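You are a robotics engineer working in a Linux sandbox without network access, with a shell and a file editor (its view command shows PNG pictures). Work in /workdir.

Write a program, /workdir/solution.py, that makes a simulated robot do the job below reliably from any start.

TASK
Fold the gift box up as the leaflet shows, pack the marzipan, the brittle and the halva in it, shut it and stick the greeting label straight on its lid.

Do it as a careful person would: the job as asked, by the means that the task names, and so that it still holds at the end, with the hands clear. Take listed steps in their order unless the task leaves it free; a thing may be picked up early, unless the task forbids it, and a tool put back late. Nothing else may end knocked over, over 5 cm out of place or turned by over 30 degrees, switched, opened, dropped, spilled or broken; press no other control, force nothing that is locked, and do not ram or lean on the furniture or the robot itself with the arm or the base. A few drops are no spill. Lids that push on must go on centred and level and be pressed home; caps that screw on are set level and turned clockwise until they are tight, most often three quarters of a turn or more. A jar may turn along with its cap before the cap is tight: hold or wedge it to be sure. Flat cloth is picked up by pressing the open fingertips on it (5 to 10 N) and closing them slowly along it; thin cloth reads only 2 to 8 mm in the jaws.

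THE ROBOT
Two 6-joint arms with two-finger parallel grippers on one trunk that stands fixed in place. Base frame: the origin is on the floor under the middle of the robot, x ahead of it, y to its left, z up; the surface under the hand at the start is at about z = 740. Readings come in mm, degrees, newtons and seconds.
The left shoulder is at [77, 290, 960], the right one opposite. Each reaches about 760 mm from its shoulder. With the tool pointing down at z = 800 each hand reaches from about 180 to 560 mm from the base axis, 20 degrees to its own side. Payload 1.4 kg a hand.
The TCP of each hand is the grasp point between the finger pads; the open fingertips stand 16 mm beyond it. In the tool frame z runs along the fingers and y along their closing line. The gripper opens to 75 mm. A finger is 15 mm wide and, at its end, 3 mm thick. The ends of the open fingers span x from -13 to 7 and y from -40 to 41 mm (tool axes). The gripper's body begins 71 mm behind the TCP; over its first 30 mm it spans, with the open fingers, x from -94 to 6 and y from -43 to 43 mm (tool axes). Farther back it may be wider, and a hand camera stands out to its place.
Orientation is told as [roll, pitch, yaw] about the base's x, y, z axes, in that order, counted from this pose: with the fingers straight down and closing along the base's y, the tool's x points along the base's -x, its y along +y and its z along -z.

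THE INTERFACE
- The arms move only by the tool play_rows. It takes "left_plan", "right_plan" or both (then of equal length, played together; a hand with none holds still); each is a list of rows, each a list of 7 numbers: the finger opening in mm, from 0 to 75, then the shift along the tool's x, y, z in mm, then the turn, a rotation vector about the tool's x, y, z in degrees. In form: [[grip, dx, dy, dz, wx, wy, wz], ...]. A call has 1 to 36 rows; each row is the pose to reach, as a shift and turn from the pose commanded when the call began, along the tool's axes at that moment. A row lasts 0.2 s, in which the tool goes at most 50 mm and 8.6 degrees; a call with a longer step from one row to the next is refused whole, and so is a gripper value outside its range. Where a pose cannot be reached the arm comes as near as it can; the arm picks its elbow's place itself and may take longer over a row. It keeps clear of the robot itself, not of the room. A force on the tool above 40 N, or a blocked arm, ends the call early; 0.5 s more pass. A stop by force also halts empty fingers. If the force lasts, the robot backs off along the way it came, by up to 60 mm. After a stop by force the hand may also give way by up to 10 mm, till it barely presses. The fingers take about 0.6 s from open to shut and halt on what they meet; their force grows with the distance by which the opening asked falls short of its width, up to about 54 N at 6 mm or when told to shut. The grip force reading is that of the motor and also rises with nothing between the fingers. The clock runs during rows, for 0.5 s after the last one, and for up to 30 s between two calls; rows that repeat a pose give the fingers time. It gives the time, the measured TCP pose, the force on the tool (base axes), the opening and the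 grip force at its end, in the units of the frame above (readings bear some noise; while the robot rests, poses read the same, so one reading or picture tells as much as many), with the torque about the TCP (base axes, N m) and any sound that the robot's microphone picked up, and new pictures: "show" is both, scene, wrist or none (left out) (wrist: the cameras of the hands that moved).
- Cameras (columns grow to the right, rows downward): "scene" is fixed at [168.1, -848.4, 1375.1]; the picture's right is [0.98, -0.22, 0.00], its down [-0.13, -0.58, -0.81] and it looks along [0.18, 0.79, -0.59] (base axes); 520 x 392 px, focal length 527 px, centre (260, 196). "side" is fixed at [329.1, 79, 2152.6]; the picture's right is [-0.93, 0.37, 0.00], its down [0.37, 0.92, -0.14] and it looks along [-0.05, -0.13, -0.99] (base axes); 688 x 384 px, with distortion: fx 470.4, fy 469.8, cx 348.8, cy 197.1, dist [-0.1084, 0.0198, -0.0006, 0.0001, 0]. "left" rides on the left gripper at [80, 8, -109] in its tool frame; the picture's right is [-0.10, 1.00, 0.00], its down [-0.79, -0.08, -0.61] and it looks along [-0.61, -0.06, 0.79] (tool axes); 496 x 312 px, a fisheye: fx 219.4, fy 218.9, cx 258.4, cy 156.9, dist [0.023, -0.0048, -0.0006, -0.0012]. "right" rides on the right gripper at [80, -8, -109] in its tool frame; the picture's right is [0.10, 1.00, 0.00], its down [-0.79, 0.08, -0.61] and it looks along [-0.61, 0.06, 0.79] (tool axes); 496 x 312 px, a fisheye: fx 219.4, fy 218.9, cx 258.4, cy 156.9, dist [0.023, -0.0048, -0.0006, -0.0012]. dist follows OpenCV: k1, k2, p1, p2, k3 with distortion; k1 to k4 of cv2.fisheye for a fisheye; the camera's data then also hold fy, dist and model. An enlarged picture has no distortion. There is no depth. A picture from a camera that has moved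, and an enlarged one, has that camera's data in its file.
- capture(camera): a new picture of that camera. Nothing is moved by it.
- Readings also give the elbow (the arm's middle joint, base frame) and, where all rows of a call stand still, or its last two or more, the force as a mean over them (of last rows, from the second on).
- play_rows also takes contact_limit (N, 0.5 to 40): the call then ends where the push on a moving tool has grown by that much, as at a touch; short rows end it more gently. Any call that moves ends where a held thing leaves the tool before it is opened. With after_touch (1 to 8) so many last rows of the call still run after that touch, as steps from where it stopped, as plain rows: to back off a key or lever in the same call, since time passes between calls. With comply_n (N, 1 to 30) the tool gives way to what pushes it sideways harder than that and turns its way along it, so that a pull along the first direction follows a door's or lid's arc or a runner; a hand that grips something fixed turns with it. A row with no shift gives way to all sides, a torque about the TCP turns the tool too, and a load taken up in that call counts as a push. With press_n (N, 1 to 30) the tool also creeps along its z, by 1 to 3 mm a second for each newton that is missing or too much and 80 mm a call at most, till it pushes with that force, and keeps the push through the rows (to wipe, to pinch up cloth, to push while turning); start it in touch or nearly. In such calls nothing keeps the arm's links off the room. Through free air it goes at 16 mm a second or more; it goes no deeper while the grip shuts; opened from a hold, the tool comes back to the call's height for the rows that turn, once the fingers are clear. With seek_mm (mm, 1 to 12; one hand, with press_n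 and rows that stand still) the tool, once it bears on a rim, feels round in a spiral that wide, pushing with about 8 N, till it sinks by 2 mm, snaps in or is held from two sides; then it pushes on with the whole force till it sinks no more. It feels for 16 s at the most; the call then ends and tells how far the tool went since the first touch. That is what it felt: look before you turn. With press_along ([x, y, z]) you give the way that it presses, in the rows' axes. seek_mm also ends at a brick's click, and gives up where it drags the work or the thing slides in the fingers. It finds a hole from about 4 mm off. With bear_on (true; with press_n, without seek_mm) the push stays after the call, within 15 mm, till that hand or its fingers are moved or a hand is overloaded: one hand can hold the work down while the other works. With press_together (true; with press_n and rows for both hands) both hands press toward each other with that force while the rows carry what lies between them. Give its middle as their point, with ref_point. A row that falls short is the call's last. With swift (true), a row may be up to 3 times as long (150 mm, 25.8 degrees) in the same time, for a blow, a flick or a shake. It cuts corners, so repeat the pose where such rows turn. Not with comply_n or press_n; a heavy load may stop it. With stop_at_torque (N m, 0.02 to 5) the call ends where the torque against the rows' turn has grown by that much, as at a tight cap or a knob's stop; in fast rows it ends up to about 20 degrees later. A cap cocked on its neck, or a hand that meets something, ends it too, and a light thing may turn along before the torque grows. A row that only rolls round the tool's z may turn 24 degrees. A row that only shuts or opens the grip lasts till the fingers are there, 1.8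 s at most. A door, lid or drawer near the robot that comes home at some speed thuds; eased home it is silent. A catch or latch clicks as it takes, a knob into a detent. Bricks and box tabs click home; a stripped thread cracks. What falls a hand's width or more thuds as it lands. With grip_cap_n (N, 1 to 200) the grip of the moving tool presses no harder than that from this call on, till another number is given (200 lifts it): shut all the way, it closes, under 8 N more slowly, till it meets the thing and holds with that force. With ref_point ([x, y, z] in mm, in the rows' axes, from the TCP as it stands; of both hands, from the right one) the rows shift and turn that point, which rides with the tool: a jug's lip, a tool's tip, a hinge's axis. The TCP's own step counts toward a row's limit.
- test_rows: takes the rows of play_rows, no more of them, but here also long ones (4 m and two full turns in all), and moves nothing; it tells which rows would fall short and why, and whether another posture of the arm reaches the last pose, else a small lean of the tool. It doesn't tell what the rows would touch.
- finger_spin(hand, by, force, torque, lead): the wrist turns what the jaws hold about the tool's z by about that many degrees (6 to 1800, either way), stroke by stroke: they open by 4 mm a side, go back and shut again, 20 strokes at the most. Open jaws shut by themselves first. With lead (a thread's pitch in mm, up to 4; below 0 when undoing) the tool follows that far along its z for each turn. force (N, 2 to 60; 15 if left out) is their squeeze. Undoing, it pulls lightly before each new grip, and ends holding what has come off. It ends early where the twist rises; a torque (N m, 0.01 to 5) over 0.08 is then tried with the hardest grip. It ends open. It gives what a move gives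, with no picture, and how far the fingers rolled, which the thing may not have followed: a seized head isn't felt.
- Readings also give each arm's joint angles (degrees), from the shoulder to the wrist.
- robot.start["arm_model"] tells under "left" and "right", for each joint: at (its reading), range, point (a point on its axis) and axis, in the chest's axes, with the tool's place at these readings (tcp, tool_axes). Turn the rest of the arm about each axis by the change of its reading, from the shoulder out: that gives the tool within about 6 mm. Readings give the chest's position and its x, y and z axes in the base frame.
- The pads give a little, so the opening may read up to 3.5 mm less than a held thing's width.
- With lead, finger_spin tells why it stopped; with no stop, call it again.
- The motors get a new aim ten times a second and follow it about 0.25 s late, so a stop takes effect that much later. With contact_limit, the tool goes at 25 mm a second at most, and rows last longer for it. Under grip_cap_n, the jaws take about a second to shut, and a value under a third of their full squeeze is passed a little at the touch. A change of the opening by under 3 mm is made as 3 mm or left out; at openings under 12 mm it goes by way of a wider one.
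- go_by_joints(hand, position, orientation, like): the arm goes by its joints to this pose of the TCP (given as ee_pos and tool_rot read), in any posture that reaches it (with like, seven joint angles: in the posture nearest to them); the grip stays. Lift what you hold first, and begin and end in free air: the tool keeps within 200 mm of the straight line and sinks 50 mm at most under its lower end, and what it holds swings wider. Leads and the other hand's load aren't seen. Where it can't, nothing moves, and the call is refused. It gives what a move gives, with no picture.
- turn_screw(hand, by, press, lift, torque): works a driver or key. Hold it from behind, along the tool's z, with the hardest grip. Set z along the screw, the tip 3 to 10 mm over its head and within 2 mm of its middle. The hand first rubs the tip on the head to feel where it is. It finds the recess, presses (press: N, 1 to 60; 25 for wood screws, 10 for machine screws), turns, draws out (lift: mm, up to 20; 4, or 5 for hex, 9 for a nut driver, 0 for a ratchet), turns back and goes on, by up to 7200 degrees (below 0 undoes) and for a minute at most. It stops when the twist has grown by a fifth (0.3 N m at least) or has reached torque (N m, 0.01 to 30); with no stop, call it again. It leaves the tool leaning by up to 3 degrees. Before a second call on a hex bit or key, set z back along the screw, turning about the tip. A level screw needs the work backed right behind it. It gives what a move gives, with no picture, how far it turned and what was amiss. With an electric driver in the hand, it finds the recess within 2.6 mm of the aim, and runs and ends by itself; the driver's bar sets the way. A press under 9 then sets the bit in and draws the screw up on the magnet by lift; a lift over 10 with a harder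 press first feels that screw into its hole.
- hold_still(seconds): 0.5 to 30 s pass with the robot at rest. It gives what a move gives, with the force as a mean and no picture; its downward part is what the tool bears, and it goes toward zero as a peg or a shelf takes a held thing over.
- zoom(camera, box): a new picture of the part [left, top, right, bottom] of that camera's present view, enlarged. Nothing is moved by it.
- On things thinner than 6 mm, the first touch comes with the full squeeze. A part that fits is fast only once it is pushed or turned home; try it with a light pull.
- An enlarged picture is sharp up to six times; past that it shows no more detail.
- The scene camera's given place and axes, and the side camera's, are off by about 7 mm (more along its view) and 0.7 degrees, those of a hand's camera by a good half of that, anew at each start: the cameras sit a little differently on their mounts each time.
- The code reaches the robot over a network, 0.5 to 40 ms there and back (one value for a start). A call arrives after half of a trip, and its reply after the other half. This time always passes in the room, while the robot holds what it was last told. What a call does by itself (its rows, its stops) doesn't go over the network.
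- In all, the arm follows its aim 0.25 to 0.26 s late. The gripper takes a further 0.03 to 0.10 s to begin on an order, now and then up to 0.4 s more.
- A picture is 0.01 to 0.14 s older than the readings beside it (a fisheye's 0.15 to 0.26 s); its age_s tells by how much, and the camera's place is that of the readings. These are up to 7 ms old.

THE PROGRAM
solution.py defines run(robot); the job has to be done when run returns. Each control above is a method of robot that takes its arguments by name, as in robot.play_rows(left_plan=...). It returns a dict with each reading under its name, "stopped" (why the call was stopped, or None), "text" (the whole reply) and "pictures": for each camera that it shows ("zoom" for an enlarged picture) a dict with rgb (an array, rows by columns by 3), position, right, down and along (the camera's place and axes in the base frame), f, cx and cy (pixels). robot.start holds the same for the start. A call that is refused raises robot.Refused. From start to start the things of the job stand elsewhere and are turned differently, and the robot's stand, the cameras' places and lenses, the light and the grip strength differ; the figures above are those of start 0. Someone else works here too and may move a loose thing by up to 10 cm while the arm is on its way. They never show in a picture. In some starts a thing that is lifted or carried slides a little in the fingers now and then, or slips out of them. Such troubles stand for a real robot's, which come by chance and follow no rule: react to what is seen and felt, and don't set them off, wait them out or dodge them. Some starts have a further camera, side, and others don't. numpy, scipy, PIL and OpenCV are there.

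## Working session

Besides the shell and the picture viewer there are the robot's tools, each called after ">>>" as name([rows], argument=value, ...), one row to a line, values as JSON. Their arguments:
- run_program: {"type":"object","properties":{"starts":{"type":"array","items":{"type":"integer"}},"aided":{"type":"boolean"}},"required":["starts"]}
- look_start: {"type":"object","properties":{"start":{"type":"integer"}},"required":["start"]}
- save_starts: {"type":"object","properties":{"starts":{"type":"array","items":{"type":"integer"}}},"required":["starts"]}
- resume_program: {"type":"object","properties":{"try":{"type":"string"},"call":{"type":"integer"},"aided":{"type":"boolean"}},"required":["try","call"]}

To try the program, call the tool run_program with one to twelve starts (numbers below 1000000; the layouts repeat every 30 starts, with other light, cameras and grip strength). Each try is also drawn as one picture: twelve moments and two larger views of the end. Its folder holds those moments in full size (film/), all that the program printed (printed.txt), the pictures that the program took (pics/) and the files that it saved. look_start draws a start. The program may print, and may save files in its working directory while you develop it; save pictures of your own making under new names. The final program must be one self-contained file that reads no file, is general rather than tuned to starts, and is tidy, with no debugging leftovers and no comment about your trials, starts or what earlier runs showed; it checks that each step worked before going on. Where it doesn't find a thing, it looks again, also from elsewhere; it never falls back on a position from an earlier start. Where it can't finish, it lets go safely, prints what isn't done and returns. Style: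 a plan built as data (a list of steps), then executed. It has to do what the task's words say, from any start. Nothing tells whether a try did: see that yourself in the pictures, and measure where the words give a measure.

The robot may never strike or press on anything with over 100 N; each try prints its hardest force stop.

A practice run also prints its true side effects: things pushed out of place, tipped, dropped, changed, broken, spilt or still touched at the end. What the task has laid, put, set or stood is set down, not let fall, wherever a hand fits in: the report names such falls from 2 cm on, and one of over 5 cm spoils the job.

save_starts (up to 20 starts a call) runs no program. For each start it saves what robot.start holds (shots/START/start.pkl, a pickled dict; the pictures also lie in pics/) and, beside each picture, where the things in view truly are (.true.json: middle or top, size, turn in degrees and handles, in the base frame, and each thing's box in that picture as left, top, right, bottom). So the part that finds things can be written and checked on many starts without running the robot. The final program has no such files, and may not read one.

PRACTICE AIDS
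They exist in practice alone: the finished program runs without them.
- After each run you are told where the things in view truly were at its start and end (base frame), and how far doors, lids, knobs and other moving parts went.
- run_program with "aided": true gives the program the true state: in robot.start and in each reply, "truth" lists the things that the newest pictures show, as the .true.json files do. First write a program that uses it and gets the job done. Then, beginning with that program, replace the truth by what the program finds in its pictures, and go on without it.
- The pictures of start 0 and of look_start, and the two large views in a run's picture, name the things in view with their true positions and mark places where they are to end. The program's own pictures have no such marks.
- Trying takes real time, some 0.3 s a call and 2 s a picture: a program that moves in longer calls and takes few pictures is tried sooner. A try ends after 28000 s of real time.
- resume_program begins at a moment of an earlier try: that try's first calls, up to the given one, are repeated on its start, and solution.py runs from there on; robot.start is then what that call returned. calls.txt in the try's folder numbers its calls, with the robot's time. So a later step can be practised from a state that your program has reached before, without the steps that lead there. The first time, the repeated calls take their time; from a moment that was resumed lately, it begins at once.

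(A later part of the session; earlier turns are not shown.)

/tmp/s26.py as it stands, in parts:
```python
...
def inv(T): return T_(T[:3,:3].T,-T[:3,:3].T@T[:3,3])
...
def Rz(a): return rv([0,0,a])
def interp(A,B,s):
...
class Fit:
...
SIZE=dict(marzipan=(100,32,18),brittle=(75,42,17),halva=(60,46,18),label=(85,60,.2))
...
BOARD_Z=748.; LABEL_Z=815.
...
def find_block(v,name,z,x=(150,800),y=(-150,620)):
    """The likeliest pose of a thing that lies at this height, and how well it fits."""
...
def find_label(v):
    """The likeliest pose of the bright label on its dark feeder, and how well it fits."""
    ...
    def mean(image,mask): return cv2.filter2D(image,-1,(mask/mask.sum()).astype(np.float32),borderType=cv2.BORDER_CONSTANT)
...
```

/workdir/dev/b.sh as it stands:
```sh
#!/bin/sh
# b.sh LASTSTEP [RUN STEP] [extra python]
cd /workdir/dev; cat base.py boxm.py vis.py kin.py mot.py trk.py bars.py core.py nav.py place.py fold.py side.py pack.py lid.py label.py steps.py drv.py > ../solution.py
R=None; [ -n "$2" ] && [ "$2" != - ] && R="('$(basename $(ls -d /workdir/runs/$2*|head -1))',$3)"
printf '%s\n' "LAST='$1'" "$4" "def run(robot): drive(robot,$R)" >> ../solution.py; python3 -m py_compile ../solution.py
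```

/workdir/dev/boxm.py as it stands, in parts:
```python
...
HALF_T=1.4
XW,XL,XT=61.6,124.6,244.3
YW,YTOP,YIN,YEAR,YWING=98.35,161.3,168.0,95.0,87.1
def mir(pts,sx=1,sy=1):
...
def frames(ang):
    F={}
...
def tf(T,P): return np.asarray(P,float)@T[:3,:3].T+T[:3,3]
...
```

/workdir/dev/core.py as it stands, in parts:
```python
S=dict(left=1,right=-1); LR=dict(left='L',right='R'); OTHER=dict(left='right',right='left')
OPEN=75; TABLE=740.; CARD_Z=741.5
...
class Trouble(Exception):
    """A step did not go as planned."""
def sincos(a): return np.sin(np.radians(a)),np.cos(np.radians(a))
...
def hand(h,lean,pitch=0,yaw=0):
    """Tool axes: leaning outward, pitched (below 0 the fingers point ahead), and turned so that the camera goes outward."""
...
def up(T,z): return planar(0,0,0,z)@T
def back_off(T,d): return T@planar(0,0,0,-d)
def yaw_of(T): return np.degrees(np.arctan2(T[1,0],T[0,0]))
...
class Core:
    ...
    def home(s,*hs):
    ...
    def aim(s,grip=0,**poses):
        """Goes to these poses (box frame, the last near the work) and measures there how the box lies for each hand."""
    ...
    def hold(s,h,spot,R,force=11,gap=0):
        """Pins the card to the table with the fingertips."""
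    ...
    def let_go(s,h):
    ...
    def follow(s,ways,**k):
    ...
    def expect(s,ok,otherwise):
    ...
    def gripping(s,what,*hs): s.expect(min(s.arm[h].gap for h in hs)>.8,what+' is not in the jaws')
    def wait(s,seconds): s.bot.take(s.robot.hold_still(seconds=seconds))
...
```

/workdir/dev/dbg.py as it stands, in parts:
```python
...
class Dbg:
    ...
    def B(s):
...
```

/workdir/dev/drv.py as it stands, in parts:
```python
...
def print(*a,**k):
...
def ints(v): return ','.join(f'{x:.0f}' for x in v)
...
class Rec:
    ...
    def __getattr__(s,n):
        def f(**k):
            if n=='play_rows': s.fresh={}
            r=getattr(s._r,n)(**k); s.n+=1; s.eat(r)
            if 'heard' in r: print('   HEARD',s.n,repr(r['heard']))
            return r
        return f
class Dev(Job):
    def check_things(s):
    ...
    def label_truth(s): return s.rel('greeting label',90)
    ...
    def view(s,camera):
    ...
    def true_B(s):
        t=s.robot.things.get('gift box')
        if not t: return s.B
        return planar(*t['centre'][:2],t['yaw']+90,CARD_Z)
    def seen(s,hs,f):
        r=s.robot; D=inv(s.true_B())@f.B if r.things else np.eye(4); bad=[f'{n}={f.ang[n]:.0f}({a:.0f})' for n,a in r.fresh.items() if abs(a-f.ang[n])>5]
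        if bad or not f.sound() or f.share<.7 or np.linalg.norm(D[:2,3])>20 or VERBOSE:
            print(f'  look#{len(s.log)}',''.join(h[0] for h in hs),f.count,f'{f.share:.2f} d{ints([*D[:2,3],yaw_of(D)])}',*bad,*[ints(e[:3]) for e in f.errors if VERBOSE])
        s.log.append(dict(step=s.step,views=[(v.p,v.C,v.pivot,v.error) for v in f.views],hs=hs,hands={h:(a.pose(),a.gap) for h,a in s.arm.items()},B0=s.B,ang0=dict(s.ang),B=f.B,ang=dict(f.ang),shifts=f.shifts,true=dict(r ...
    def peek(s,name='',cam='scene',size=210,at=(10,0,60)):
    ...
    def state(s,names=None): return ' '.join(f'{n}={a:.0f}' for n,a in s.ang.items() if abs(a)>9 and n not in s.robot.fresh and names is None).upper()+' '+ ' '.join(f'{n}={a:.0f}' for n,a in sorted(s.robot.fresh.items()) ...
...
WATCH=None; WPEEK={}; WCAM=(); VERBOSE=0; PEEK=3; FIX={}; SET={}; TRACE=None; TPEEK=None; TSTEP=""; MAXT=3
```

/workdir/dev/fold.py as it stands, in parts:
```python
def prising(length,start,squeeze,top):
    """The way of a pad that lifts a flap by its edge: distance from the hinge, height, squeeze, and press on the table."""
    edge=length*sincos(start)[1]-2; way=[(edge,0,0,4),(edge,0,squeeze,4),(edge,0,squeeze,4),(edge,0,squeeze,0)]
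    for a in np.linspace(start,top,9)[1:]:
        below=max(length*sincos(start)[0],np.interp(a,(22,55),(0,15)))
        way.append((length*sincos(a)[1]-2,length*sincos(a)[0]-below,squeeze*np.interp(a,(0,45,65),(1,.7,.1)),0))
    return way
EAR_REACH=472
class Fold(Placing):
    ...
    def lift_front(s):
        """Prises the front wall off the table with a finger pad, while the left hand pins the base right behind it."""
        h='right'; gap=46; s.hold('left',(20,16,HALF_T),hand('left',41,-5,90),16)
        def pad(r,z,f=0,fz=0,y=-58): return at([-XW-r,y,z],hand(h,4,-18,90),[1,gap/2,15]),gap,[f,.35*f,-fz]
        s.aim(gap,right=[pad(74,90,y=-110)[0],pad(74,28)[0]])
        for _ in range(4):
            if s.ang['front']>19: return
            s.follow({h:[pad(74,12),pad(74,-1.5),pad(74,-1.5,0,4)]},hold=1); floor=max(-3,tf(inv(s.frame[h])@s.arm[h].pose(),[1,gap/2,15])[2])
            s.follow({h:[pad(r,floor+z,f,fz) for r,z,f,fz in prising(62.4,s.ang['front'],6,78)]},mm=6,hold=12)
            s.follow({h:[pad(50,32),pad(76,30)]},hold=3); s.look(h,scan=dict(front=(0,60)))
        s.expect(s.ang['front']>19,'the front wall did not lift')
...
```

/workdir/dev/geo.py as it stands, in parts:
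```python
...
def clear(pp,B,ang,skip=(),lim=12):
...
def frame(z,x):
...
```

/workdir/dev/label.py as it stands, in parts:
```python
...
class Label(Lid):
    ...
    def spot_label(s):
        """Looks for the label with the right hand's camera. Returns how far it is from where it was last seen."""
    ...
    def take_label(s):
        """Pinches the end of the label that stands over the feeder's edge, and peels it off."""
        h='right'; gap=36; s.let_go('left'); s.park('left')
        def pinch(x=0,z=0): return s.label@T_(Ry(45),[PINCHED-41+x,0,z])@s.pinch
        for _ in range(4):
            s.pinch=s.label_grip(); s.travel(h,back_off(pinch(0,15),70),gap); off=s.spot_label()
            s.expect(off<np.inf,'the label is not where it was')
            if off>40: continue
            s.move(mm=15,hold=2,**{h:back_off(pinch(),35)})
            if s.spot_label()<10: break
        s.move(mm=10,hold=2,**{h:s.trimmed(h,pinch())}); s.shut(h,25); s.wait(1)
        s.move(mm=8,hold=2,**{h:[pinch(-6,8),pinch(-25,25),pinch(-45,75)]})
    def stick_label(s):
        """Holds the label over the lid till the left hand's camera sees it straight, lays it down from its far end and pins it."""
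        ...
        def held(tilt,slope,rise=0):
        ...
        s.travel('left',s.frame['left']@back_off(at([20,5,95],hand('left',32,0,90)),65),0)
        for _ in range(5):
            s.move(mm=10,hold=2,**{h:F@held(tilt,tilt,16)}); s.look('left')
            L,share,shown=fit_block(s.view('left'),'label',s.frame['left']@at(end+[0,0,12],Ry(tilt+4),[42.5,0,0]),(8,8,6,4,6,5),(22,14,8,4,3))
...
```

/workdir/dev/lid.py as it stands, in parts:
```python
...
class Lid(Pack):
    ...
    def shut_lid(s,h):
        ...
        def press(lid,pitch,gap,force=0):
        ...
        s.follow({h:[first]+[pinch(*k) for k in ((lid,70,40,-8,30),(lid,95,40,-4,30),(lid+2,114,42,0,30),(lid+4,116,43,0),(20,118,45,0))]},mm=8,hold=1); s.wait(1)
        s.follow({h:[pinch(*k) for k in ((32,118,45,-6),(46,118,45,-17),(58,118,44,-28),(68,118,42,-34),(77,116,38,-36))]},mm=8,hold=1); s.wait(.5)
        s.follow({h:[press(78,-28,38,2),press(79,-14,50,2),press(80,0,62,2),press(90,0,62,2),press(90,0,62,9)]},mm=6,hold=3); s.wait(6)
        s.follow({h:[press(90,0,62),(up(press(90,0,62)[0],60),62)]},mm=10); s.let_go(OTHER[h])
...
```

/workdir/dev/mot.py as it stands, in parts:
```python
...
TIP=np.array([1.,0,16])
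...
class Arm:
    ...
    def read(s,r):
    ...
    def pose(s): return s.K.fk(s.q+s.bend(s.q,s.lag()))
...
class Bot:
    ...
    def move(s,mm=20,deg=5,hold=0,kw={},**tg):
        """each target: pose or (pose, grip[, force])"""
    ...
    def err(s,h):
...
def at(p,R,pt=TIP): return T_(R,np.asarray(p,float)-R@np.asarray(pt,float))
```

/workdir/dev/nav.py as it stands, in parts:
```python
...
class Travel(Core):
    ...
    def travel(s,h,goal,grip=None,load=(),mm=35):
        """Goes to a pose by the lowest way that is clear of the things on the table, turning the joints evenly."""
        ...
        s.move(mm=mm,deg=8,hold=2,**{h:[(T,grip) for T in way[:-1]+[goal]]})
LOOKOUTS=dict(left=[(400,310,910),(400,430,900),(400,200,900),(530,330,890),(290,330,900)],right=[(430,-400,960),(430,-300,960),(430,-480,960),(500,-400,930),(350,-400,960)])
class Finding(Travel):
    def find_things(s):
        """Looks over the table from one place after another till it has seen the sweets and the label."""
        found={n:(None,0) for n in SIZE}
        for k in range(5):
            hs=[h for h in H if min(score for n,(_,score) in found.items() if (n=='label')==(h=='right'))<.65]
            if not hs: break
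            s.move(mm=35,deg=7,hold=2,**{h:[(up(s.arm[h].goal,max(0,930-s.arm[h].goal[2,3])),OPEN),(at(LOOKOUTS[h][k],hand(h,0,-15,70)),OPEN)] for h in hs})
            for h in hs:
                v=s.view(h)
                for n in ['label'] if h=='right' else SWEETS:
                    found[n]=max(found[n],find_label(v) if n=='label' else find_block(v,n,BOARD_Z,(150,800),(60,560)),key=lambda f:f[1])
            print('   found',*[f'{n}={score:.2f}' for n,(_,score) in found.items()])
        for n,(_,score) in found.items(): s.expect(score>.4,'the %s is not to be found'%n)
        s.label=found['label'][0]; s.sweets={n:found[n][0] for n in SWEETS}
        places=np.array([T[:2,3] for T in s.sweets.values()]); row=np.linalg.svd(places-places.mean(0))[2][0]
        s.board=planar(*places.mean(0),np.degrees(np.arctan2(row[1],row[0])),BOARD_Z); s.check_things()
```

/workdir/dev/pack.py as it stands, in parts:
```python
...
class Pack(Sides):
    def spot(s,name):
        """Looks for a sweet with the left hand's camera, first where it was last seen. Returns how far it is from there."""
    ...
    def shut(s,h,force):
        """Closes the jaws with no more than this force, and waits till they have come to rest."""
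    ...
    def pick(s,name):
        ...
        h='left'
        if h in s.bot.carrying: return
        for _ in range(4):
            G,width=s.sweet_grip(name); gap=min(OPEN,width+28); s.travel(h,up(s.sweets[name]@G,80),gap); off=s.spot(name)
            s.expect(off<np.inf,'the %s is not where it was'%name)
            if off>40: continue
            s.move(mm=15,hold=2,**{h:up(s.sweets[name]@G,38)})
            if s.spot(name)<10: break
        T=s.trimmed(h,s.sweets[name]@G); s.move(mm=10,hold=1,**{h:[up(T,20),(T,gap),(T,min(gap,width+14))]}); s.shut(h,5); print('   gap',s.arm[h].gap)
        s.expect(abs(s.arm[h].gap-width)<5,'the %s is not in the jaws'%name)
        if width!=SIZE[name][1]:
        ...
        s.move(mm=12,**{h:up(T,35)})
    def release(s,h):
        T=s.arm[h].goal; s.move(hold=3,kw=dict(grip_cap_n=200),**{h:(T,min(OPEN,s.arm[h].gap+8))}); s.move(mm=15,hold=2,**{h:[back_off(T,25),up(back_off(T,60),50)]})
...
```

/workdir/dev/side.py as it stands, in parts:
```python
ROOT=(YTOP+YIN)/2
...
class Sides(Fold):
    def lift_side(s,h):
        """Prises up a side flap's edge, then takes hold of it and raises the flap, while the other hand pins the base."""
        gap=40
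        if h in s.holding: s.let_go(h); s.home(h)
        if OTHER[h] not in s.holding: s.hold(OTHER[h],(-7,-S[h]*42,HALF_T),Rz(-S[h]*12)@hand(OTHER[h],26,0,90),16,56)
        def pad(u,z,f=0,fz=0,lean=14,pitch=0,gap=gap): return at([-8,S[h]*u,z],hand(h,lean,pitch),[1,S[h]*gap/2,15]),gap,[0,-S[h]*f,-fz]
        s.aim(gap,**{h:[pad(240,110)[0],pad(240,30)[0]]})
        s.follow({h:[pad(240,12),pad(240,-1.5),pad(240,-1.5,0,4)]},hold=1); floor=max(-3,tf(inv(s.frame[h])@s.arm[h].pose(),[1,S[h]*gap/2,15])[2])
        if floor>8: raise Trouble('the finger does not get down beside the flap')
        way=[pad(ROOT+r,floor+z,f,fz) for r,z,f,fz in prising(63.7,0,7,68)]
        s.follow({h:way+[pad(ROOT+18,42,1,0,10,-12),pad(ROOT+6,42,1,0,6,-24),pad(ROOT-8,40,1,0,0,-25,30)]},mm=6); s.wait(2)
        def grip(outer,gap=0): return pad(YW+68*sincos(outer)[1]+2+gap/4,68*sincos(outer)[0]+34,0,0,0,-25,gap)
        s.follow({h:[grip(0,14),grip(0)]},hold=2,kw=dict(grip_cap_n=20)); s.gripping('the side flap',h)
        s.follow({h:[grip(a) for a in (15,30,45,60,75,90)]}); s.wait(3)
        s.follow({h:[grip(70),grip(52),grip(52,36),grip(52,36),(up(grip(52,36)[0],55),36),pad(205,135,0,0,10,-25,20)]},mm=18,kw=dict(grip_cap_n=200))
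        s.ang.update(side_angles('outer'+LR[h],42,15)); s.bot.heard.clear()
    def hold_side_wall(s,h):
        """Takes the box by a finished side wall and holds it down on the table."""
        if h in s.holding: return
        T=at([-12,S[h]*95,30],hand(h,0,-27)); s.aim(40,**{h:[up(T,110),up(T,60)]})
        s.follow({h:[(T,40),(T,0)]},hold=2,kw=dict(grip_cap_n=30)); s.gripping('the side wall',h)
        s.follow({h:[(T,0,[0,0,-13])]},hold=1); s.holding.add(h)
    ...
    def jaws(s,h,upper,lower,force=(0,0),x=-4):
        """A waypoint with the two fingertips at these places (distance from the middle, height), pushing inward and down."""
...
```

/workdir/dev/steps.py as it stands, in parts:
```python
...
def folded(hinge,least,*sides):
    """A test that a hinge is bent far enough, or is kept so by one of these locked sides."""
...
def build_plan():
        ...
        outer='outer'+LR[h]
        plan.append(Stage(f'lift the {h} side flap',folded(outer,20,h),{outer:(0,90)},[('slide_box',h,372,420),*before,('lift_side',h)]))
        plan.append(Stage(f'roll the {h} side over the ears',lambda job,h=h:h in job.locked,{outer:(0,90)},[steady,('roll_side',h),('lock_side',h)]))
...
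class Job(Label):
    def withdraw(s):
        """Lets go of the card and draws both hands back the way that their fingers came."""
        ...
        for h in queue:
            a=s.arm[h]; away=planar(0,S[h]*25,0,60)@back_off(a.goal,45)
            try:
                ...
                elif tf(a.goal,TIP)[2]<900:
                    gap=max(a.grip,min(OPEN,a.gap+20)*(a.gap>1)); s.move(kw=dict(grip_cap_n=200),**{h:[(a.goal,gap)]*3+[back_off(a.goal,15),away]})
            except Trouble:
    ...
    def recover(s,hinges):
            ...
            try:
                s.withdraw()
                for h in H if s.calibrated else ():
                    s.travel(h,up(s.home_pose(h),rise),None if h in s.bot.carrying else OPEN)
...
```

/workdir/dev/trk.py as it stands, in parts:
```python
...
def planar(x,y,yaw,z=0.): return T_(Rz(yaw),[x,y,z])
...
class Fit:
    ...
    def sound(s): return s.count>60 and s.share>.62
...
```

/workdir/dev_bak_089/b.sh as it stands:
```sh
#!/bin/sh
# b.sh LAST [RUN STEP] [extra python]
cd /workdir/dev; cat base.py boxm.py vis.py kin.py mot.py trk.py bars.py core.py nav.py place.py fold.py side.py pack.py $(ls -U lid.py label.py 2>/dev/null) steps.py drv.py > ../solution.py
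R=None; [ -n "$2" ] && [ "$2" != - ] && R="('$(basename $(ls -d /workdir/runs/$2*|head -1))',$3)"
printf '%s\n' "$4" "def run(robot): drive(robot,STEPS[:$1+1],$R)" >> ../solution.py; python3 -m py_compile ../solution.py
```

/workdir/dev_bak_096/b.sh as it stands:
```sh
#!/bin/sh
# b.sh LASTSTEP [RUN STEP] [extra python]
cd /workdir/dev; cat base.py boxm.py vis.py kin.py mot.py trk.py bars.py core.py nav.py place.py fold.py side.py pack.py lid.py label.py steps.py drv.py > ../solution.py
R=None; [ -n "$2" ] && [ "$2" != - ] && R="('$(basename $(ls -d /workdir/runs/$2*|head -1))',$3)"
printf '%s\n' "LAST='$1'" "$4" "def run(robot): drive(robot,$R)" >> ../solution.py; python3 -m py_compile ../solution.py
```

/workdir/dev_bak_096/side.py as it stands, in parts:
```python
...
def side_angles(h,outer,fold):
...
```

```bash
cd /workdir && cat > dev/ed.py <<'E'
def sub(fn,a,b):
    t=open('/workdir/dev/'+fn).read(); assert t.count(a)==1,(fn,a,t.count(a)); open('/workdir/dev/'+fn,'w').write(t.replace(a,b))
def span(fn,a,b,new):
    t=open('/workdir/dev/'+fn).read(); i=t.index(a); j=t.index(b,i) if b else len(t); open('/workdir/dev/'+fn,'w').write(t[:i]+new+t[j:])
E
python3 - <<'E'
exec(open('/workdir/dev/ed.py').read())
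span('fold.py','def prising','EAR_REACH','''def prising(length,start,squeeze,top):
    """The way of a pad that lifts a flap by its edge: the flap's angle, distance from the hinge, height, squeeze, and press on the table."""
    edge=length*sincos(start)[1]-2; way=[(0,edge,0,0,4),(0,edge,0,squeeze,4),(0,edge,0,squeeze,4),(0,edge,0,squeeze,0)]
    for a in np.linspace(start,top,9)[1:]:
        below=max(length*sincos(start)[0],np.interp(a,(30,65),(0,13)))
        way.append((a,length*sincos(a)[1]-2,length*sincos(a)[0]-below,squeeze*np.interp(a,(0,45,65),(1,.7,.1)),0))
    return way
''')
sub('fold.py',"for r,z,f,fz in prising(","for _,r,z,f,fz in prising(")
span('side.py','    def lift_side','    def hold_side_wall','''    def lift_side(s,h):
        """Prises up a side flap's edge, then takes hold of it and raises the flap, while the other hand pins the base."""
        def pad(u,z,f=0,fz=0,lean=14,pitch=0,gap=40): return at([-8,S[h]*u,z],hand(h,lean,pitch),[1,S[h]*gap/2,15]),gap,[0,-S[h]*f,-fz]
        def grip(outer,gap=0): return pad(YW+68*sincos(outer)[1]+2+gap/4,68*sincos(outer)[0]+34,0,0,0,-25,gap)
        if h in s.holding: s.let_go(h); s.home(h)
        if OTHER[h] not in s.holding: s.hold(OTHER[h],(-7,-S[h]*42,HALF_T),Rz(-S[h]*12)@hand(OTHER[h],26,0,90),16,56)
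        _,out,high=np.abs(tf(frames(s.ang)['inner'+LR[h]],[0,S[h]*YEDGE,0]))
        if high>42:
            start=s.ang['outer'+LR[h]]; out=max(out,YW+68*sincos(start)[1])+14
            s.aim(50,**{h:[pad(out,z,0,0,0,-25,50)[0] for z in (170,high+25)]}); s.follow({h:[pad(out,68*sincos(start)[0]+30,0,0,0,-25,50),grip(start,30)]})
        else:
            start=0; s.aim(40,**{h:[pad(240,110)[0],pad(240,30)[0]]})
            s.follow({h:[pad(240,12),pad(240,-1.5),pad(240,-1.5,0,4)]},hold=1); floor=max(-3,tf(inv(s.frame[h])@s.arm[h].pose(),[1,S[h]*20,15])[2])
            s.expect(floor<8,'the finger does not get down beside the flap')
            way=[pad(ROOT+r,floor+z,f,fz,np.interp(a,(8,30,45,68),(14,28,28,14))) for a,r,z,f,fz in prising(63.7,0,7,68)]
            s.follow({h:way+[pad(ROOT+18,44,1,0,10,-12),pad(ROOT+6,42,1,0,6,-24),pad(ROOT-8,40,1,0,0,-25,30)]},mm=6); s.wait(2)
        s.follow({h:[grip(start,14),grip(start)]},hold=2,kw=dict(grip_cap_n=20)); s.gripping('the side flap',h)
        s.follow({h:[grip(a) for a in np.linspace(start,90,7)[1:]]}); s.wait(3); rose=np.linalg.norm(s.bot.err(h))<18
        s.follow({h:[grip(70),grip(52),grip(52,36),grip(52,36),(up(grip(52,36)[0],55),36),pad(205,135,0,0,10,-25,20)]},mm=18,kw=dict(grip_cap_n=200))
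        s.expect(rose,'the side flap did not rise'); s.ang.update(side_angles('outer'+LR[h],42,15)); s.bot.heard.clear()
''')
sub('boxm.py',"YW,YTOP,YIN,YEAR,YWING=98.35,161.3,168.0,95.0,87.1","YW,YTOP,YIN,YEDGE,YEAR,YWING=98.35,161.3,168.0,228.3,95.0,87.1")
sub('steps.py',"folded(outer,20,h)","folded(outer,33,h)")
sub('steps.py',"away=planar(0,S[h]*25,0,60)@back_off(a.goal,45)","clear=up(back_off(a.goal,60),10)")
sub('steps.py',"[back_off(a.goal,15),away]","[back_off(a.goal,15),clear,planar(0,S[h]*25,0,45)@clear]")
E
dev/b.sh 'end' 097_start0 19 'MAXT=1'
```

```text
(no output)
```

>>> resume_program(try="097_start0", call=236, aided=true)

```text
start 0: the program ran to its end; ended at 653 s after 89 calls; force stops 0; side effects: brittle was let fall 4 cm into its place; picture: runs/099_start0/film.png
truly, at the start (base frame, mm): gift box middle [288.0, -128.0, 741.0], turned -97.0 degrees; marzipan middle [240.0, 225.0, 757.0], turned -91.0 degrees; gift box inside top [292.0, -128.0, 743.0], turned -97.0 degrees; brittle middle [322.0, 230.0, 756.0], turned -87.0 degrees; halva middle [404.0, 234.0, 757.0], turned -83.0 degrees; greeting label middle [409.0, -408.0, 815.0], turned -119.0 degrees; gift box left inner wall middle [312.0, 70.0, 741.0], turned to 0.0 degrees (shut 90.0, open 0.0); gift box back wall middle [381.0, -139.0, 741.0], turned to -0.0 degrees (shut 90.0, open 0.0); sweets board middle [322.0, 230.0, 744.0], turned -87.0 degrees; gift box left wall top middle [308.0, 36.0, 741.0], turned to 0.0 degrees (shut 90.0, open 0.0); gift box front wall middle [196.0, -117.0, 741.0], turned to 0.0 degrees (shut 90.0, open 0.0); gift box left outer wall middle [304.0, 1.0, 741.0], turned to 0.0 degrees (shut 90.0, open 0.0); gift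 box left back ear middle [394.0, -17.0, 741.0], turned to 0.0 degrees (shut 90.0, open 0.0); gift box right outer wall middle [273.0, -257.0, 741.0], turned to 0.0 degrees (shut 90.0, open 0.0); gift box right back ear middle [365.0, -260.0, 741.0], turned to 0.0 degrees (shut 90.0, open 0.0); gift box left front ear middle [212.0, 5.0, 741.0], turned to -0.0 degrees (shut 90.0, open 0.0)
truly, at the end (base frame, mm): gift box middle [377.0, -20.0, 741.0], turned -85.0 degrees; marzipan middle [376.0, 36.0, 752.0], turned 6.0 degrees; gift box inside top [381.0, -20.0, 743.0], turned -85.0 degrees; brittle middle [336.0, 229.0, 756.0], turned -85.0 degrees; halva middle [404.0, 234.0, 757.0], turned -83.0 degrees; greeting label middle [409.0, -408.0, 815.0], turned -119.0 degrees; gift box right wall top middle [386.0, -115.0, 805.0], turned to 79.7 degrees (shut 90.0, open 0.0); gift box lid middle [440.0, -14.0, 864.0], turned to -0.4 degrees (shut 90.0, open 0.0); gift box right inner wall middle [386.0, -111.0, 775.0], turned to 99.6 degrees (shut 90.0, open 0.0); gift box front wall middle [315.0, -26.0, 773.0], turned to 89.2 degrees (shut 90.0, open 0.0); gift box right outer wall middle [386.0, -118.0, 773.0], turned to 89.6 degrees (shut 90.0, open 0.0); gift box right lid wing middle [451.0, -124.0, 865.0], turned to -1.1 degrees (shut 90.0, open 0.0); gift box tuck flap middle [442.0, -14.0, 952.0], turned to -0.0 degrees (shut 90.0, open 0.0); gift box back wall middle [439.0, -15.0, 773.0], turned to 89.3 degrees (shut 90.0, open 0.0); gift box left wall top middle [368.0, 74.0, 805.0], turned to 81.6 degrees (shut 90.0, open 0.0); gift box left inner wall middle [368.0, 71.0, 774.0], turned to 97.7 degrees (shut 90.0, open 0.0)
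truly, parts that move: gift box left inner wall turns from 90 (shut) to 0 (open) degrees: 0 at the start, -2.3 to 107.2 on the way, 97.7 at the end; gift box back wall turns from 90 (shut) to 0 (open) degrees: -0 at the start, -0 to 89.3 on the way, 89.3 at the end; gift box left wall top turns from 90 (shut) to 0 (open) degrees: 0 at the start, 0 to 98.9 on the way, 81.6 at the end; gift box front wall turns from 90 (shut) to 0 (open) degrees: 0 at the start, 0 to 89.2 on the way, 89.2 at the end; gift box left outer wall turns from 90 (shut) to 0 (open) degrees: 0 at the start, 0 to 90.4 on the way, 89.6 at the end; gift box left back ear turns from 90 (shut) to 0 (open) degrees: 0 at the start, 0 to 90 on the way, 89.5 at the end; gift box right outer wall turns from 90 (shut) to 0 (open) degrees: 0 at the start, 0 to 90.4 on the way, 89.6 at the end; gift box right back ear turns from 90 (shut) to 0 (open) degrees: 0 at the start, 0 to 90.1 on the way, 90.1 at the end
END 35recover 325 ['30pack@309', '34pack@322']
```

```bash
cd /workdir && cat > dev/lg.sh <<'E'
#!/bin/sh
# lg.sh RUN START [from step]
awk -v f="${3:-0}" 'BEGIN{p=(f==0)} /^[0-9]+ [a-z_]+ /{if($1>=f-1)p=1} p' /workdir/runs/$1_start$2/log.txt | sed -E 's/ [A-Z]{3,6}=-?[0-9]+//g; s/ [a-zA-Z]+=(8[6-9]|9[0-3])\b//g' | cut -c1-${C:-190}
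E
C=170 dev/lg.sh 099 0
```

```text
   held 376,-115,1 innerR=98 outerL=69 topL=26 topR=82 e-3,15,-7 e-7,-2,-5
20 lift_side left @ 248 376,-115,1,0 innerR=99 topL=37 topR=81
21 hold_side_wall right @ 248 376,-115,1,0 innerR=99 topL=37 topR=81
   gap 8.4
22 roll_side left @ 252 376,-117,0,0 innerL=107 innerR=100 topL=73 topR=81
  look#1 r 492 0.85 d-4,-4,-1 topL=67(78) innerL=113(102) innerR=94(100)
   HEARD 260 'click, click'
  look#2 lr 877 0.76 d-4,-7,-1 innerR=94(100)
23 lock_side left @ 267 376,-113,2,0 innerL=98 innerR=100 topL=82 topR=80
   to 372,-20,5
  look#3 lr 874 0.77 d-4,-6,-1 innerR=94(100)
  look#4 r 406 0.67 d-7,-4,-1 innerR=94(100)
  look#5 lr 941 0.78 d-4,-5,0(100)
24 slide_box lid @ 279 377,-20,5,0 innerL=98 innerR=100 topL=82 topR=80
25 park right @ 280 377,-20,5,0 innerL=98 topL=82 topR=80
   spot marzipan 0.95 0.99 -3,-4,-1
   spot marzipan 0.85 1.00 -2,-1,-1
   gap 31.8
26 pick marzipan @ 288 377,-20,5,0 innerL=98 topL=82 topR=80
   in hand 0.70 2,0,2 -0,1,2
   lies 4,56,10,1,0 57
27 pack marzipan @ 298 377,-20,5,0 innerL=98 topL=82
28 park right @ 299 377,-20,5,0 innerL=98 topL=82
   spot brittle 0.89 1.00 -2,-5,-3
   spot brittle 0.70 1.00 -1,1,1
   gap 41.8
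29 pick brittle @ 308 377,-20,5,0 innerL=98 topL=82 topR=80
   HITCH stopped in row 6 (left hand): the held thing left the tool; the commanded pose is now the measured one 331,230,906
pack the brittle: stopped in row 6 (left hand): the held thing left the tool; the commanded pose is now the measured one
  look#7 lr 750 0.71 d-4,-6,-1(100)
31 recover @ 319 377,-20,5,0 innerL=98 innerR=100 topL=82 topR=80
32 park right @ 320 377,-20,5,0 innerL=98 topL=82 topR=80
33 pick brittle @ 320 377,-20,5,0 innerL=98 topL=82 topR=80
  look#8 l 519 0.84 d-9,-7,0(100)
pack the brittle: the brittle has slipped out
```

```bash
cd /workdir && python3 - <<'E'
exec(open('/workdir/dev/ed.py').read())
sub('side.py',"def grip(outer,gap=0): return pad(YW+68*sincos(outer)[1]+2+gap/4,68*sincos(outer)[0]+34,0,0,0,-25,gap)","def grip(outer,gap=0,f=0): return pad(YW+68*sincos(outer)[1]+2+gap/4,68*sincos(outer)[0]+32,f,0,0,-25,gap)")
sub('side.py',"[grip(a) for a in np.linspace(start,90,7)[1:]]","[grip(a,0,a/40) for a in np.linspace(start,90,7)[1:]]")
sub('side.py',"s.bot.err(h))<18","s.bot.err(h))<20")
span('nav.py','LOOKOUTS=',None,'''LOOKOUTS=dict(left=[(400,310,910),(400,430,900),(400,200,900),(530,330,890),(290,330,900)],right=[(430,-400,960),(430,-300,960),(430,-480,960),(500,-400,930),(350,-400,960)])
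class Finding(Travel):
    def hunt(s,*names):
        """Looks over the table from one place after another till it has seen these things. Returns their poses."""
        found={n:(None,0) for n in names}; sought={h:[n for n in names if (n=='label')==(h=='right')] for h in H}
        for k in range(5):
            hs=[h for h in H if any(found[n][1]<.65 for n in sought[h])]; goals={h:at(LOOKOUTS[h][k],hand(h,0,-15,70)) for h in hs}
            if s.label is None and hs:
                s.move(mm=35,deg=7,hold=2,**{h:[(up(s.arm[h].goal,max(0,930-s.arm[h].goal[2,3])),OPEN),(goals[h],OPEN)] for h in hs})
            for h in hs:
                if s.label is not None: s.travel(h,goals[h],OPEN)
                v=s.view(h)
                for n in sought[h]:
                    found[n]=max(found[n],find_label(v) if n=='label' else find_block(v,n,BOARD_Z-2,(150,800),(-150,560)),key=lambda f:f[1])
            if hs: print('   found',*[f'{n}={score:.2f}' for n,(_,score) in found.items()])
        for n,(_,score) in found.items(): s.expect(score>.4,'the %s is not to be found'%n)
        return {n:T for n,(T,_) in found.items()}
    def find_things(s):
        s.sweets=s.hunt(*SIZE); s.label=s.sweets.pop('label')
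        places=np.array([T[:2,3] for T in s.sweets.values()]); row=np.linalg.svd(places-places.mean(0))[2][0]
        s.board=planar(*places.mean(0),np.degrees(np.arctan2(row[1],row[0])),BOARD_Z); s.check_things()
''')
sub('pack.py',"            s.expect(off<np.inf,'the %s is not where it was'%name)\n","            if off==np.inf: s.sweets|=s.hunt(name)\n")
sub('pack.py',"            if s.spot(name)<10: break\n","            if s.spot(name)<10: break\n        else: raise Trouble('the %s is not to be made out'%name)\n")
sub('pack.py',"        for _ in range(4):\n            G,width","        for _ in range(5):\n            G,width")
sub('pack.py',"    def release(s,h):",'''    def check_load(s):
        """Feels whether a carried sweet is still in the jaws. If not, it is to be sought below the hand."""
        for h,(name,held) in list(s.bot.carrying.items()):
            s.shut(h,5); T=s.arm[h].pose()@held
            if s.arm[h].gap<SIZE[name][1]-6: s.sweets[name]=planar(*T[:2,3],yaw_of(T),BOARD_Z); s.bot.carrying.clear()
    def release(s,h):''')
sub('label.py',"            s.expect(off<np.inf,'the label is not where it was')\n","            if off==np.inf: s.label=s.hunt('label')['label']\n")
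sub('label.py',"            if s.spot_label()<10: break\n","            if s.spot_label()<10: break\n        else: raise Trouble('the label is not to be made out')\n")
sub('steps.py',"                s.withdraw()\n","                s.check_load(); s.withdraw()\n")
sub('drv.py',"            if 'heard' in r: print('   HEARD',s.n,repr(r['heard']))\n","            if 'heard' in r: print('   HEARD',s.n,r['heard'])\n")
sub('drv.py',"def seen(s,hs,f):\n        r=s.robot; D=inv(s.true_B())@f.B if r.things else np.eye(4); bad=[f'{n}={f.ang[n]:.0f}({a:.0f})' for n,a in r.fresh.items() if abs(a-f.ang[n])>5]\n        if bad or not f.sound() or f.share<.7",
 "def seen(s,hs,f):\n        r=s.robot; D=inv(s.true_B())@f.B if r.things else np.eye(4); bad=[f'{n}={f.ang[n]:.0f}({a:.0f})' for n,a in r.fresh.items() if abs(a-f.ang[n])>(25 if n[:3] in ('top','inn') else 7)]\n        if bad or not f.sound() or f.share<.66")
sub('drv.py',"""        if not t: return s.B
        return""","""        if not t: return s.B
        lid=s.robot.things.get('gift box lid')
        if s.ang['lid']>84 and lid and lid['now']>84: return planar(*lid['centre'][:2],lid.get('yaw',t['yaw'])+90,CARD_Z)@planar(-LID_MIDDLE,0,0)
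        return""")
E
python3 - <<'E'
import pickle
d=pickle.load(open('/workdir/runs/091_start7/state43.pkl','rb'))
for n in ('gift box lid','gift box','greeting label'): print(d['things'][n])
E
dev/b.sh 'end' 099_start0 28 'MAXT=1'
```

```text
{'name': 'gift box lid', 'centre': [381.0, -25.0, 802.0], 'moves': 'turns', 'axis': [0.13, -0.99, 0.0], 'pivot': [440.0, -17.0, 804.0], 'now': 91.1, 'shut_open': [90.0, 0.0]}
{'name': 'gift box', 'centre': [365.0, -25.0, 741.0], 'size': [196.0, 123.0, 3.0], 'yaw': -84.0, 'tilt': 0, 'foot_top_z': [740.0, 743.0]}
{'name': 'greeting label', 'centre': [387.0, -29.0, 805.0], 'size': [60.0, 85.0, 0.0], 'yaw': -83.0, 'tilt': 2, 'foot_top_z': [802.0, 807.0]}
```

```bash
cd /workdir && python3 - <<'E'
exec(open('/workdir/dev/ed.py').read())
sub('drv.py',"lid.get('yaw',t['yaw'])+90","np.degrees(np.arctan2(lid['axis'][0],-lid['axis'][1]))")
E
dev/b.sh 'end' 099_start0 28 'MAXT=2'
```

```text
(no output)
```

>>> resume_program(try="099_start0", call=299, aided=true)

```text
start 0: the program ran to its end; ended at 913 s after 141 calls; force stops 0; side effects: none; picture: runs/100_start0/film.png
truly, at the start (base frame, mm): gift box middle [288.0, -128.0, 741.0], turned -97.0 degrees; marzipan middle [240.0, 225.0, 757.0], turned -91.0 degrees; gift box inside top [292.0, -128.0, 743.0], turned -97.0 degrees; brittle middle [322.0, 230.0, 756.0], turned -87.0 degrees; halva middle [404.0, 234.0, 757.0], turned -83.0 degrees; greeting label middle [409.0, -408.0, 815.0], turned -119.0 degrees; gift box left inner wall middle [312.0, 70.0, 741.0], turned to 0.0 degrees (shut 90.0, open 0.0); gift box back wall middle [381.0, -139.0, 741.0], turned to -0.0 degrees (shut 90.0, open 0.0); sweets board middle [322.0, 230.0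, 744.0], turned -87.0 degrees; gift box left wall top middle [308.0, 36.0, 741.0], turned to 0.0 degrees (shut 90.0, open 0.0); gift box front wall middle [196.0, -117.0, 741.0], turned to 0.0 degrees (shut 90.0, open 0.0); gift box left outer wall middle [304.0, 1.0, 741.0], turned to 0.0 degrees (shut 90.0, open 0.0); gift box left back ear middle [394.0, -17.0, 741.0], turned to 0.0 degrees (shut 90.0, open 0.0); gift box right outer wall middle [273.0, -257.0, 741.0], turned to 0.0 degrees (shut 90.0, open 0.0); gift box right back ear middle [365.0, -260.0, 741.0], turned to 0.0 degrees (shut 90.0, open 0.0); gift box left front ear middle [212.0, 5.0, 741.0], turned to -0.0 degrees (shut 90.0, open 0.0)
truly, at the end (base frame, mm): gift box middle [388.0, -24.0, 741.0], turned -82.0 degrees; brittle middle [398.0, -72.0, 751.0], turned 9.0 degrees; halva middle [386.0, -15.0, 752.0], turned 11.0 degrees; greeting label middle [393.0, -27.0, 804.0], turned -82.0 degrees; gift box left wall top middle [375.0, 70.0, 805.0], turned to 81.7 degrees (shut 90.0, open 0.0); gift box right wall top middle [402.0, -118.0, 805.0], turned to 78.9 degrees (shut 90.0, open 0.0); gift box left lid wing middle [376.0, 62.0, 779.0], turned to 90.9 degrees (shut 90.0, open 0.0); gift box left outer wall middle [374.0, 73.0, 773.0], turned to 89.6 degrees (shut 90.0, open 0.0); gift box left inner wall middle [375.0, 66.0, 774.0], turned to 97.6 degrees (shut 90.0, open 0.0); gift box right lid wing middle [401.0, -111.0, 779.0], turned to 89.1 degrees (shut 90.0, open 0.0); gift box right outer wall middle [403.0, -122.0, 773.0], turned to 89.7 degrees (shut 90.0, open 0.0); gift box right inner wall middle [402.0, -115.0, 775.0], turned to 100.3 degrees (shut 90.0, open 0.0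); gift box lid middle [389.0, -24.0, 802.0], turned to 91.1 degrees (shut 90.0, open 0.0); sweets board middle [322.0, 230.0, 744.0], turned -87.0 degrees; gift box front wall middle [327.0, -33.0, 773.0], turned to 89.3 degrees (shut 90.0, open 0.0); gift box tuck flap middle [330.0, -33.0, 772.0], turned to 88.5 degrees (shut 90.0, open 0.0)
truly, parts that move: gift box left inner wall turns from 90 (shut) to 0 (open) degrees: 0 at the start, -2.3 to 107.2 on the way, 97.6 at the end; gift box back wall turns from 90 (shut) to 0 (open) degrees: -0 at the start, -0 to 91.2 on the way, 91.1 at the end; gift box left wall top turns from 90 (shut) to 0 (open) degrees: 0 at the start, 0 to 98.9 on the way, 81.7 at the end; gift box front wall turns from 90 (shut) to 0 (open) degrees: 0 at the start, 0 to 89.6 on the way, 89.3 at the end; gift box left outer wall turns from 90 (shut) to 0 (open) degrees: 0 at the start, 0 to 90.4 on the way, 89.6 at the end; gift box left back ear turns from 90 (shut) to 0 (open) degrees: 0 at the start, 0 to 90.1 on the way, 90 at the end; gift box right outer wall turns from 90 (shut) to 0 (open) degrees: 0 at the start, 0 to 90.4 on the way, 89.7 at the end; gift box right back ear turns from 90 (shut) to 0 (open) degrees: 0 at the start, 0 to 0 on the way, 0 at the end
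DONE 440 label 5,-4,62,-0,2 -1,62,10,-3,0 4,-49,10,1,0 0,9,10,3,0 ['40shut_lid@398']
```

```bash
cd /workdir && C=170 dev/lg.sh 100 0
```

```text
   spot brittle 0.89 1.00 -2,-4,-4
   spot brittle 0.70 1.00 -2,0,1
   gap 41.8
29 pick brittle @ 308 377,-20,5,0 innerL=98 topL=82 topR=80
   in hand 0.70 2,0,-5 -0,0,1
   lies 3,-50,10,2,0 -49
30 pack brittle @ 319 377,-20,5,0 innerR=100 topL=82 topR=80
31 park right @ 320 377,-20,5,0 innerR=100 topL=82 topR=80
   spot halva 0.88 1.00 -1,-4,-4
   spot halva 0.85 1.00 -1,-1,-0
   gap 45.8
32 pick halva @ 329 377,-20,5,0 innerL=98 topL=82 topR=80
   in hand 0.64 3,1,1 -0,-0,1
   lies -0,10,10,2,0 11
33 pack halva @ 340 377,-21,5,0 innerL=98 innerR=100 topL=82 topR=80
34 hold_tuck left @ 345 379,-24,9,0 innerR=100 topL=82 topR=80
   held 379,-25,9 innerR=100 topL=82 topR=80 wingR=150 e-1,3,0 e1,1,0
35 crease_wing right @ 354 379,-25,9,0 innerR=100 topL=82 topR=80
  look#5 r 493 0.83 d-10,-0,-1 outerL=82(90)
36 hold_tuck right @ 360 380,-24,8,0 innerL=98 topL=82 topR=80
   held 380,-24,8 innerL=98 topL=82 wingL=154 e1,-2,0 e2,1,1
37 crease_wing left @ 369 380,-24,8,0 innerL=98 topL=82 topR=80
38 pin_box left @ 372 380,-24,8,0 innerL=98 topL=82
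   held 381,-24,8 innerL=98 lid=-25 topL=82 topR=80 tuck=117 e-3,2,-3 e2,-1,3
39 fold_tuck right @ 380 381,-24,8,0 innerL=98 topL=82 tuck=68
   held 380,-25,7 innerL=98 innerR=100 lid=84 topL=82 topR=79 tuck=101 e-2,3,-4 e12,3,6
   HITCH row 4 (row 4: the arm would meet the other arm; short by 12.0 mm and 2.0 degrees) 314,67,822
  look#10 lr 905 0.83 d-5,-5,-0 outerL=97(90)
shut the lid: the lid is not shut
  look#11 lr 829 0.80 d-3,-5,-0 outerL=97(90)
41 recover @ 405 380,-25,7,0 innerL=98 innerR=100 lid=83 topL=82 topR=79 tuck=96
   label 1.00 1.00 -7,0,7
   label 0.98 0.92 -1,-1,-1
42 take_label @ 416 380,-25,7,0 innerL=98 innerR=100 lid=83 topL=82 topR=79 tuck=96
   tilt 28
  look#12 l 206 0.76 d-8,-7,0 outerR=97(90) outerL=97(90)
   1.00 0.79 [5.5 1.8 9.5] [-0.2 33.7 -0.6] 16,-4,96,-1,35
  look#13 l 210 0.75 d-9,-11,1 outerR=97(90) outerL=97(90)
   1.00 0.81 [ 2.  -3.5  9.5] [-1.1 34.9 -0.3] 11,-5,100,-0,35
  look#14 l 208 0.75 d-9,-11,0 outerL=98(90) outerR=97(90)
   1.00 0.79 [ 0.9  0.1 10.9] [-0.9 34.8 -0.4] 10,-0,102,-0,34
43 stick_label @ 434 403,-24,7,0 innerL=98 innerR=100 topL=82 topR=79
  look#15 lr 783 0.68 d-3,-12,-0 outerL=97(90) outerR=99(90)
44 smooth_label @ 440 388,-24,8,0 innerL=98 innerR=100 topL=82 topR=79
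```

```bash
cd /workdir && python3 - <<'E'
exec(open('/workdir/dev/ed.py').read())
sub('lid.py',"(68,118,42,-34),(77,116,38,-36))","(66,118,42,-33),(73,117,38,-35))")
sub('lid.py',"press(78,-28,38,2),press(79,-14,50,2),press(80,0,62,2),","press(74,-28,38,2),press(74,-14,48,2),press(75,0,62,2),")
E
cat >> dev/drv.py <<'E'
def trace_moves(cams=('scene',),**pk):
    def move(s,**k):
        r=s.bot.move(**k); [s.robot.capture(camera=c) for c in cams]; B=s.true_B()
        print('   mv',s.robot.n,ints([*B[:2,3],yaw_of(B)]),s.label_truth(),*[f'{h[0]}:{ints(tf(inv(s.frame[h])@s.arm[h].pose(),TIP))} e{ints(s.bot.err(h))}' for h in H if h in k],s.state(WATCH or ()).split('  ')[-1])
        if pk: s.peek(**pk)
        return r
    Dev.move=move
E
dev/b.sh 'end' 091_start7 41 "MAXT=0; trace_moves(size=100,at=(-10,0,70))"
```

```text
(no output)
```

>>> resume_program(try="091_start7", call=428, aided=true)

```text
start 7: the program ran to its end; ended at 945 s after 55 calls; force stops 0; side effects: none; picture: runs/101_start7/film.png
truly, at the start (base frame, mm): gift box middle [317.0, -31.0, 741.0], turned -97.0 degrees; marzipan middle [570.0, 432.0, 757.0], turned 165.0 degrees; gift box inside top [321.0, -31.0, 743.0], turned -97.0 degrees; brittle middle [555.0, 351.0, 756.0], turned 169.0 degrees; halva middle [539.0, 271.0, 757.0], turned 173.0 degrees; greeting label middle [469.0, -362.0, 815.0], turned -106.0 degrees; gift box front wall middle [225.0, -19.0, 741.0], turned to 0.0 degrees (shut 90.0, open 0.0); gift box right front ear middle [211.0, -140.0, 741.0], turned to -0.0 degrees (shut 90.0, open 0.0); gift box right outer wall middle [301.0, -160.0, 741.0], turned to 0.0 degrees (shut 90.0, open 0.0); gift box right wall top middle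 [296.0, -194.0, 741.0], turned to 0.0 degrees (shut 90.0, open 0.0); gift box back wall middle [410.0, -43.0, 741.0], turned to -0.0 degrees (shut 90.0, open 0.0); gift box right back ear middle [393.0, -164.0, 741.0], turned to 0.0 degrees (shut 90.0, open 0.0); gift box left front ear middle [242.0, 102.0, 741.0], turned to -0.0 degrees (shut 90.0, open 0.0); gift box right inner wall middle [292.0, -228.0, 741.0], turned to 0.0 degrees (shut 90.0, open 0.0); gift box left outer wall middle [334.0, 98.0, 741.0], turned to 0.0 degrees (shut 90.0, open 0.0); gift box left wall top middle [339.0, 133.0, 741.0], turned to 0.0 degrees (shut 90.0, open 0.0)
truly, at the end (base frame, mm): gift box middle [378.0, -26.0, 741.0], turned -83.0 degrees; marzipan middle [376.0, 38.0, 752.0], turned -174.0 degrees; gift box inside top [382.0, -25.0, 743.0], turned -83.0 degrees; brittle middle [384.0, -74.0, 751.0], turned -173.0 degrees; halva middle [376.0, -15.0, 752.0], turned -176.0 degrees; greeting label middle [384.0, -28.0, 804.0], turned -83.0 degrees; gift box right wall top middle [390.0, -120.0, 805.0], turned to 78.8 degrees (shut 90.0, open 0.0); gift box left wall top middle [367.0, 69.0, 804.0], turned to 92.0 degrees (shut 90.0, open 0.0); gift box right front ear middle [356.0, -124.0, 772.0], turned to 89.6 degrees (shut 90.0, open 0.0); gift box right lid wing middle [389.0, -113.0, 779.0], turned to 89.1 degrees (shut 90.0, open 0.0); gift box left front ear middle [333.0, 64.0, 772.0], turned to 89.5 degrees (shut 90.0, open 0.0); gift box right outer wall middle [391.0, -124.0, 773.0], turned to 89.7 degrees (shut 90.0, open 0.0); gift box right inner wall middle [390.0, -117.0, 775.0], turned to 100.4 degrees (shut 90.0, open 0.0); gift box left lid wing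 middle [368.0, 61.0, 779.0], turned to 89.0 degrees (shut 90.0, open 0.0); gift box left outer wall middle [366.0, 72.0, 773.0], turned to 89.6 degrees (shut 90.0, open 0.0); gift box left inner wall middle [367.0, 65.0, 773.0], turned to 87.3 degrees (shut 90.0, open 0.0)
truly, parts that move: gift box front wall turns from 90 (shut) to 0 (open) degrees: 0 at the start, 0 to 138.8 on the way, 89.3 at the end; gift box right front ear turns from 90 (shut) to 0 (open) degrees: -0 at the start, -8.2 to 147.6 on the way, 89.6 at the end; gift box right outer wall turns from 90 (shut) to 0 (open) degrees: 0 at the start, 0 to 90.4 on the way, 89.7 at the end; gift box right wall top turns from 90 (shut) to 0 (open) degrees: 0 at the start, 0 to 81.1 on the way, 78.8 at the end; gift box back wall turns from 90 (shut) to 0 (open) degrees: -0 at the start, -0 to 139.6 on the way, 91.1 at the end; gift box right back ear turns from 90 (shut) to 0 (open) degrees: 0 at the start, 0 to 147.3 on the way, 89.6 at the end; gift box left front ear turns from 90 (shut) to 0 (open) degrees: -0 at the start, -8.2 to 152.7 on the way, 89.5 at the end; gift box right inner wall turns from 90 (shut) to 0 (open) degrees: 0 at the start, 0 to 113 on the way, 100.4 at the end
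DONE 483 label 7,-3,62,0,2 7,64,10,179,0 1,-48,10,-180,0 0,11,10,177,0 []
```

```bash
cd /workdir && C=170 dev/lg.sh 101 7; W=400 N=4 python3 dev/sh2.py 101 p3,4,5,6,7,8,9,10
```

```text
   tilt 28
   mv 431 363,-25,6 11,2,122,0,33 r:-24,2,142 e-3,2,-3  
   mv 434 363,-25,6 12,4,124,0,33 l:18,41,149 e-2,1,-1  
   mv 437 363,-25,6 13,-1,94,0,33 r:-23,-2,114 e-2,-2,-2  
   1.00 0.79 [2.7 2.5 9.6] [ 0.  33.3  0.7] 13,-1,94,0,33
   mv 442 363,-25,6 13,-3,100,-1,32 r:-20,0,118 e1,-1,0  
   1.00 0.72 [ 2.8 -1.1 11.7] [ 0.8 33.5 -0.2] 13,-2,100,-1,32
   mv 447 363,-25,6 8,-3,98,0,33 r:-25,-3,117 e-1,-2,-1  
   1.00 0.79 [-2.3  0.7 11. ] [ 0.6 33.3  0.4] 8,-3,98,0,33
   mv 452 363,-25,6 10,-1,100,0,32 r:-23,1,119 e-1,-0,-0  
   1.00 0.75 [ 1.4 -0.6 11.8] [ 0.  33.6 -0.1] 10,-1,100,0,32
   mv 457 363,-25,6 8,-4,72,-1,6 r:-31,-3,78 e-2,-2,-2  
   mv 460 363,-26,6 8,-3,70,-1,2 l:15,14,61 e-3,6,-4  
   mv 463 362,-26,6 9,-3,70,-1,2 r:-30,-2,78 e-1,-1,-2  
   mv 466 362,-26,6 7,-2,64,-1,2 r:-58,-1,78 e-1,-0,-2  
   mv 469 362,-26,6 7,-2,64,-1,2 r:-69,-27,130 e-0,3,-0  
   mv 472 392,-26,6 7,-2,62,-1,2 r:-27,-158,184 e-1,-0,-1  
42 stick_label @ 473 394,-26,6,0
   mv 477 377,-26,7 7,-3,62,0,2 l:-32,-0,122 e3,-0,-2  
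   mv 480 377,-26,7 7,-3,62,0,2 l:-23,160,183 e0,1,1 r:-23,-158,187 e2,1,2  
43 smooth_label @ 483 378,-26,7,0 innerR=100 topR=79
```

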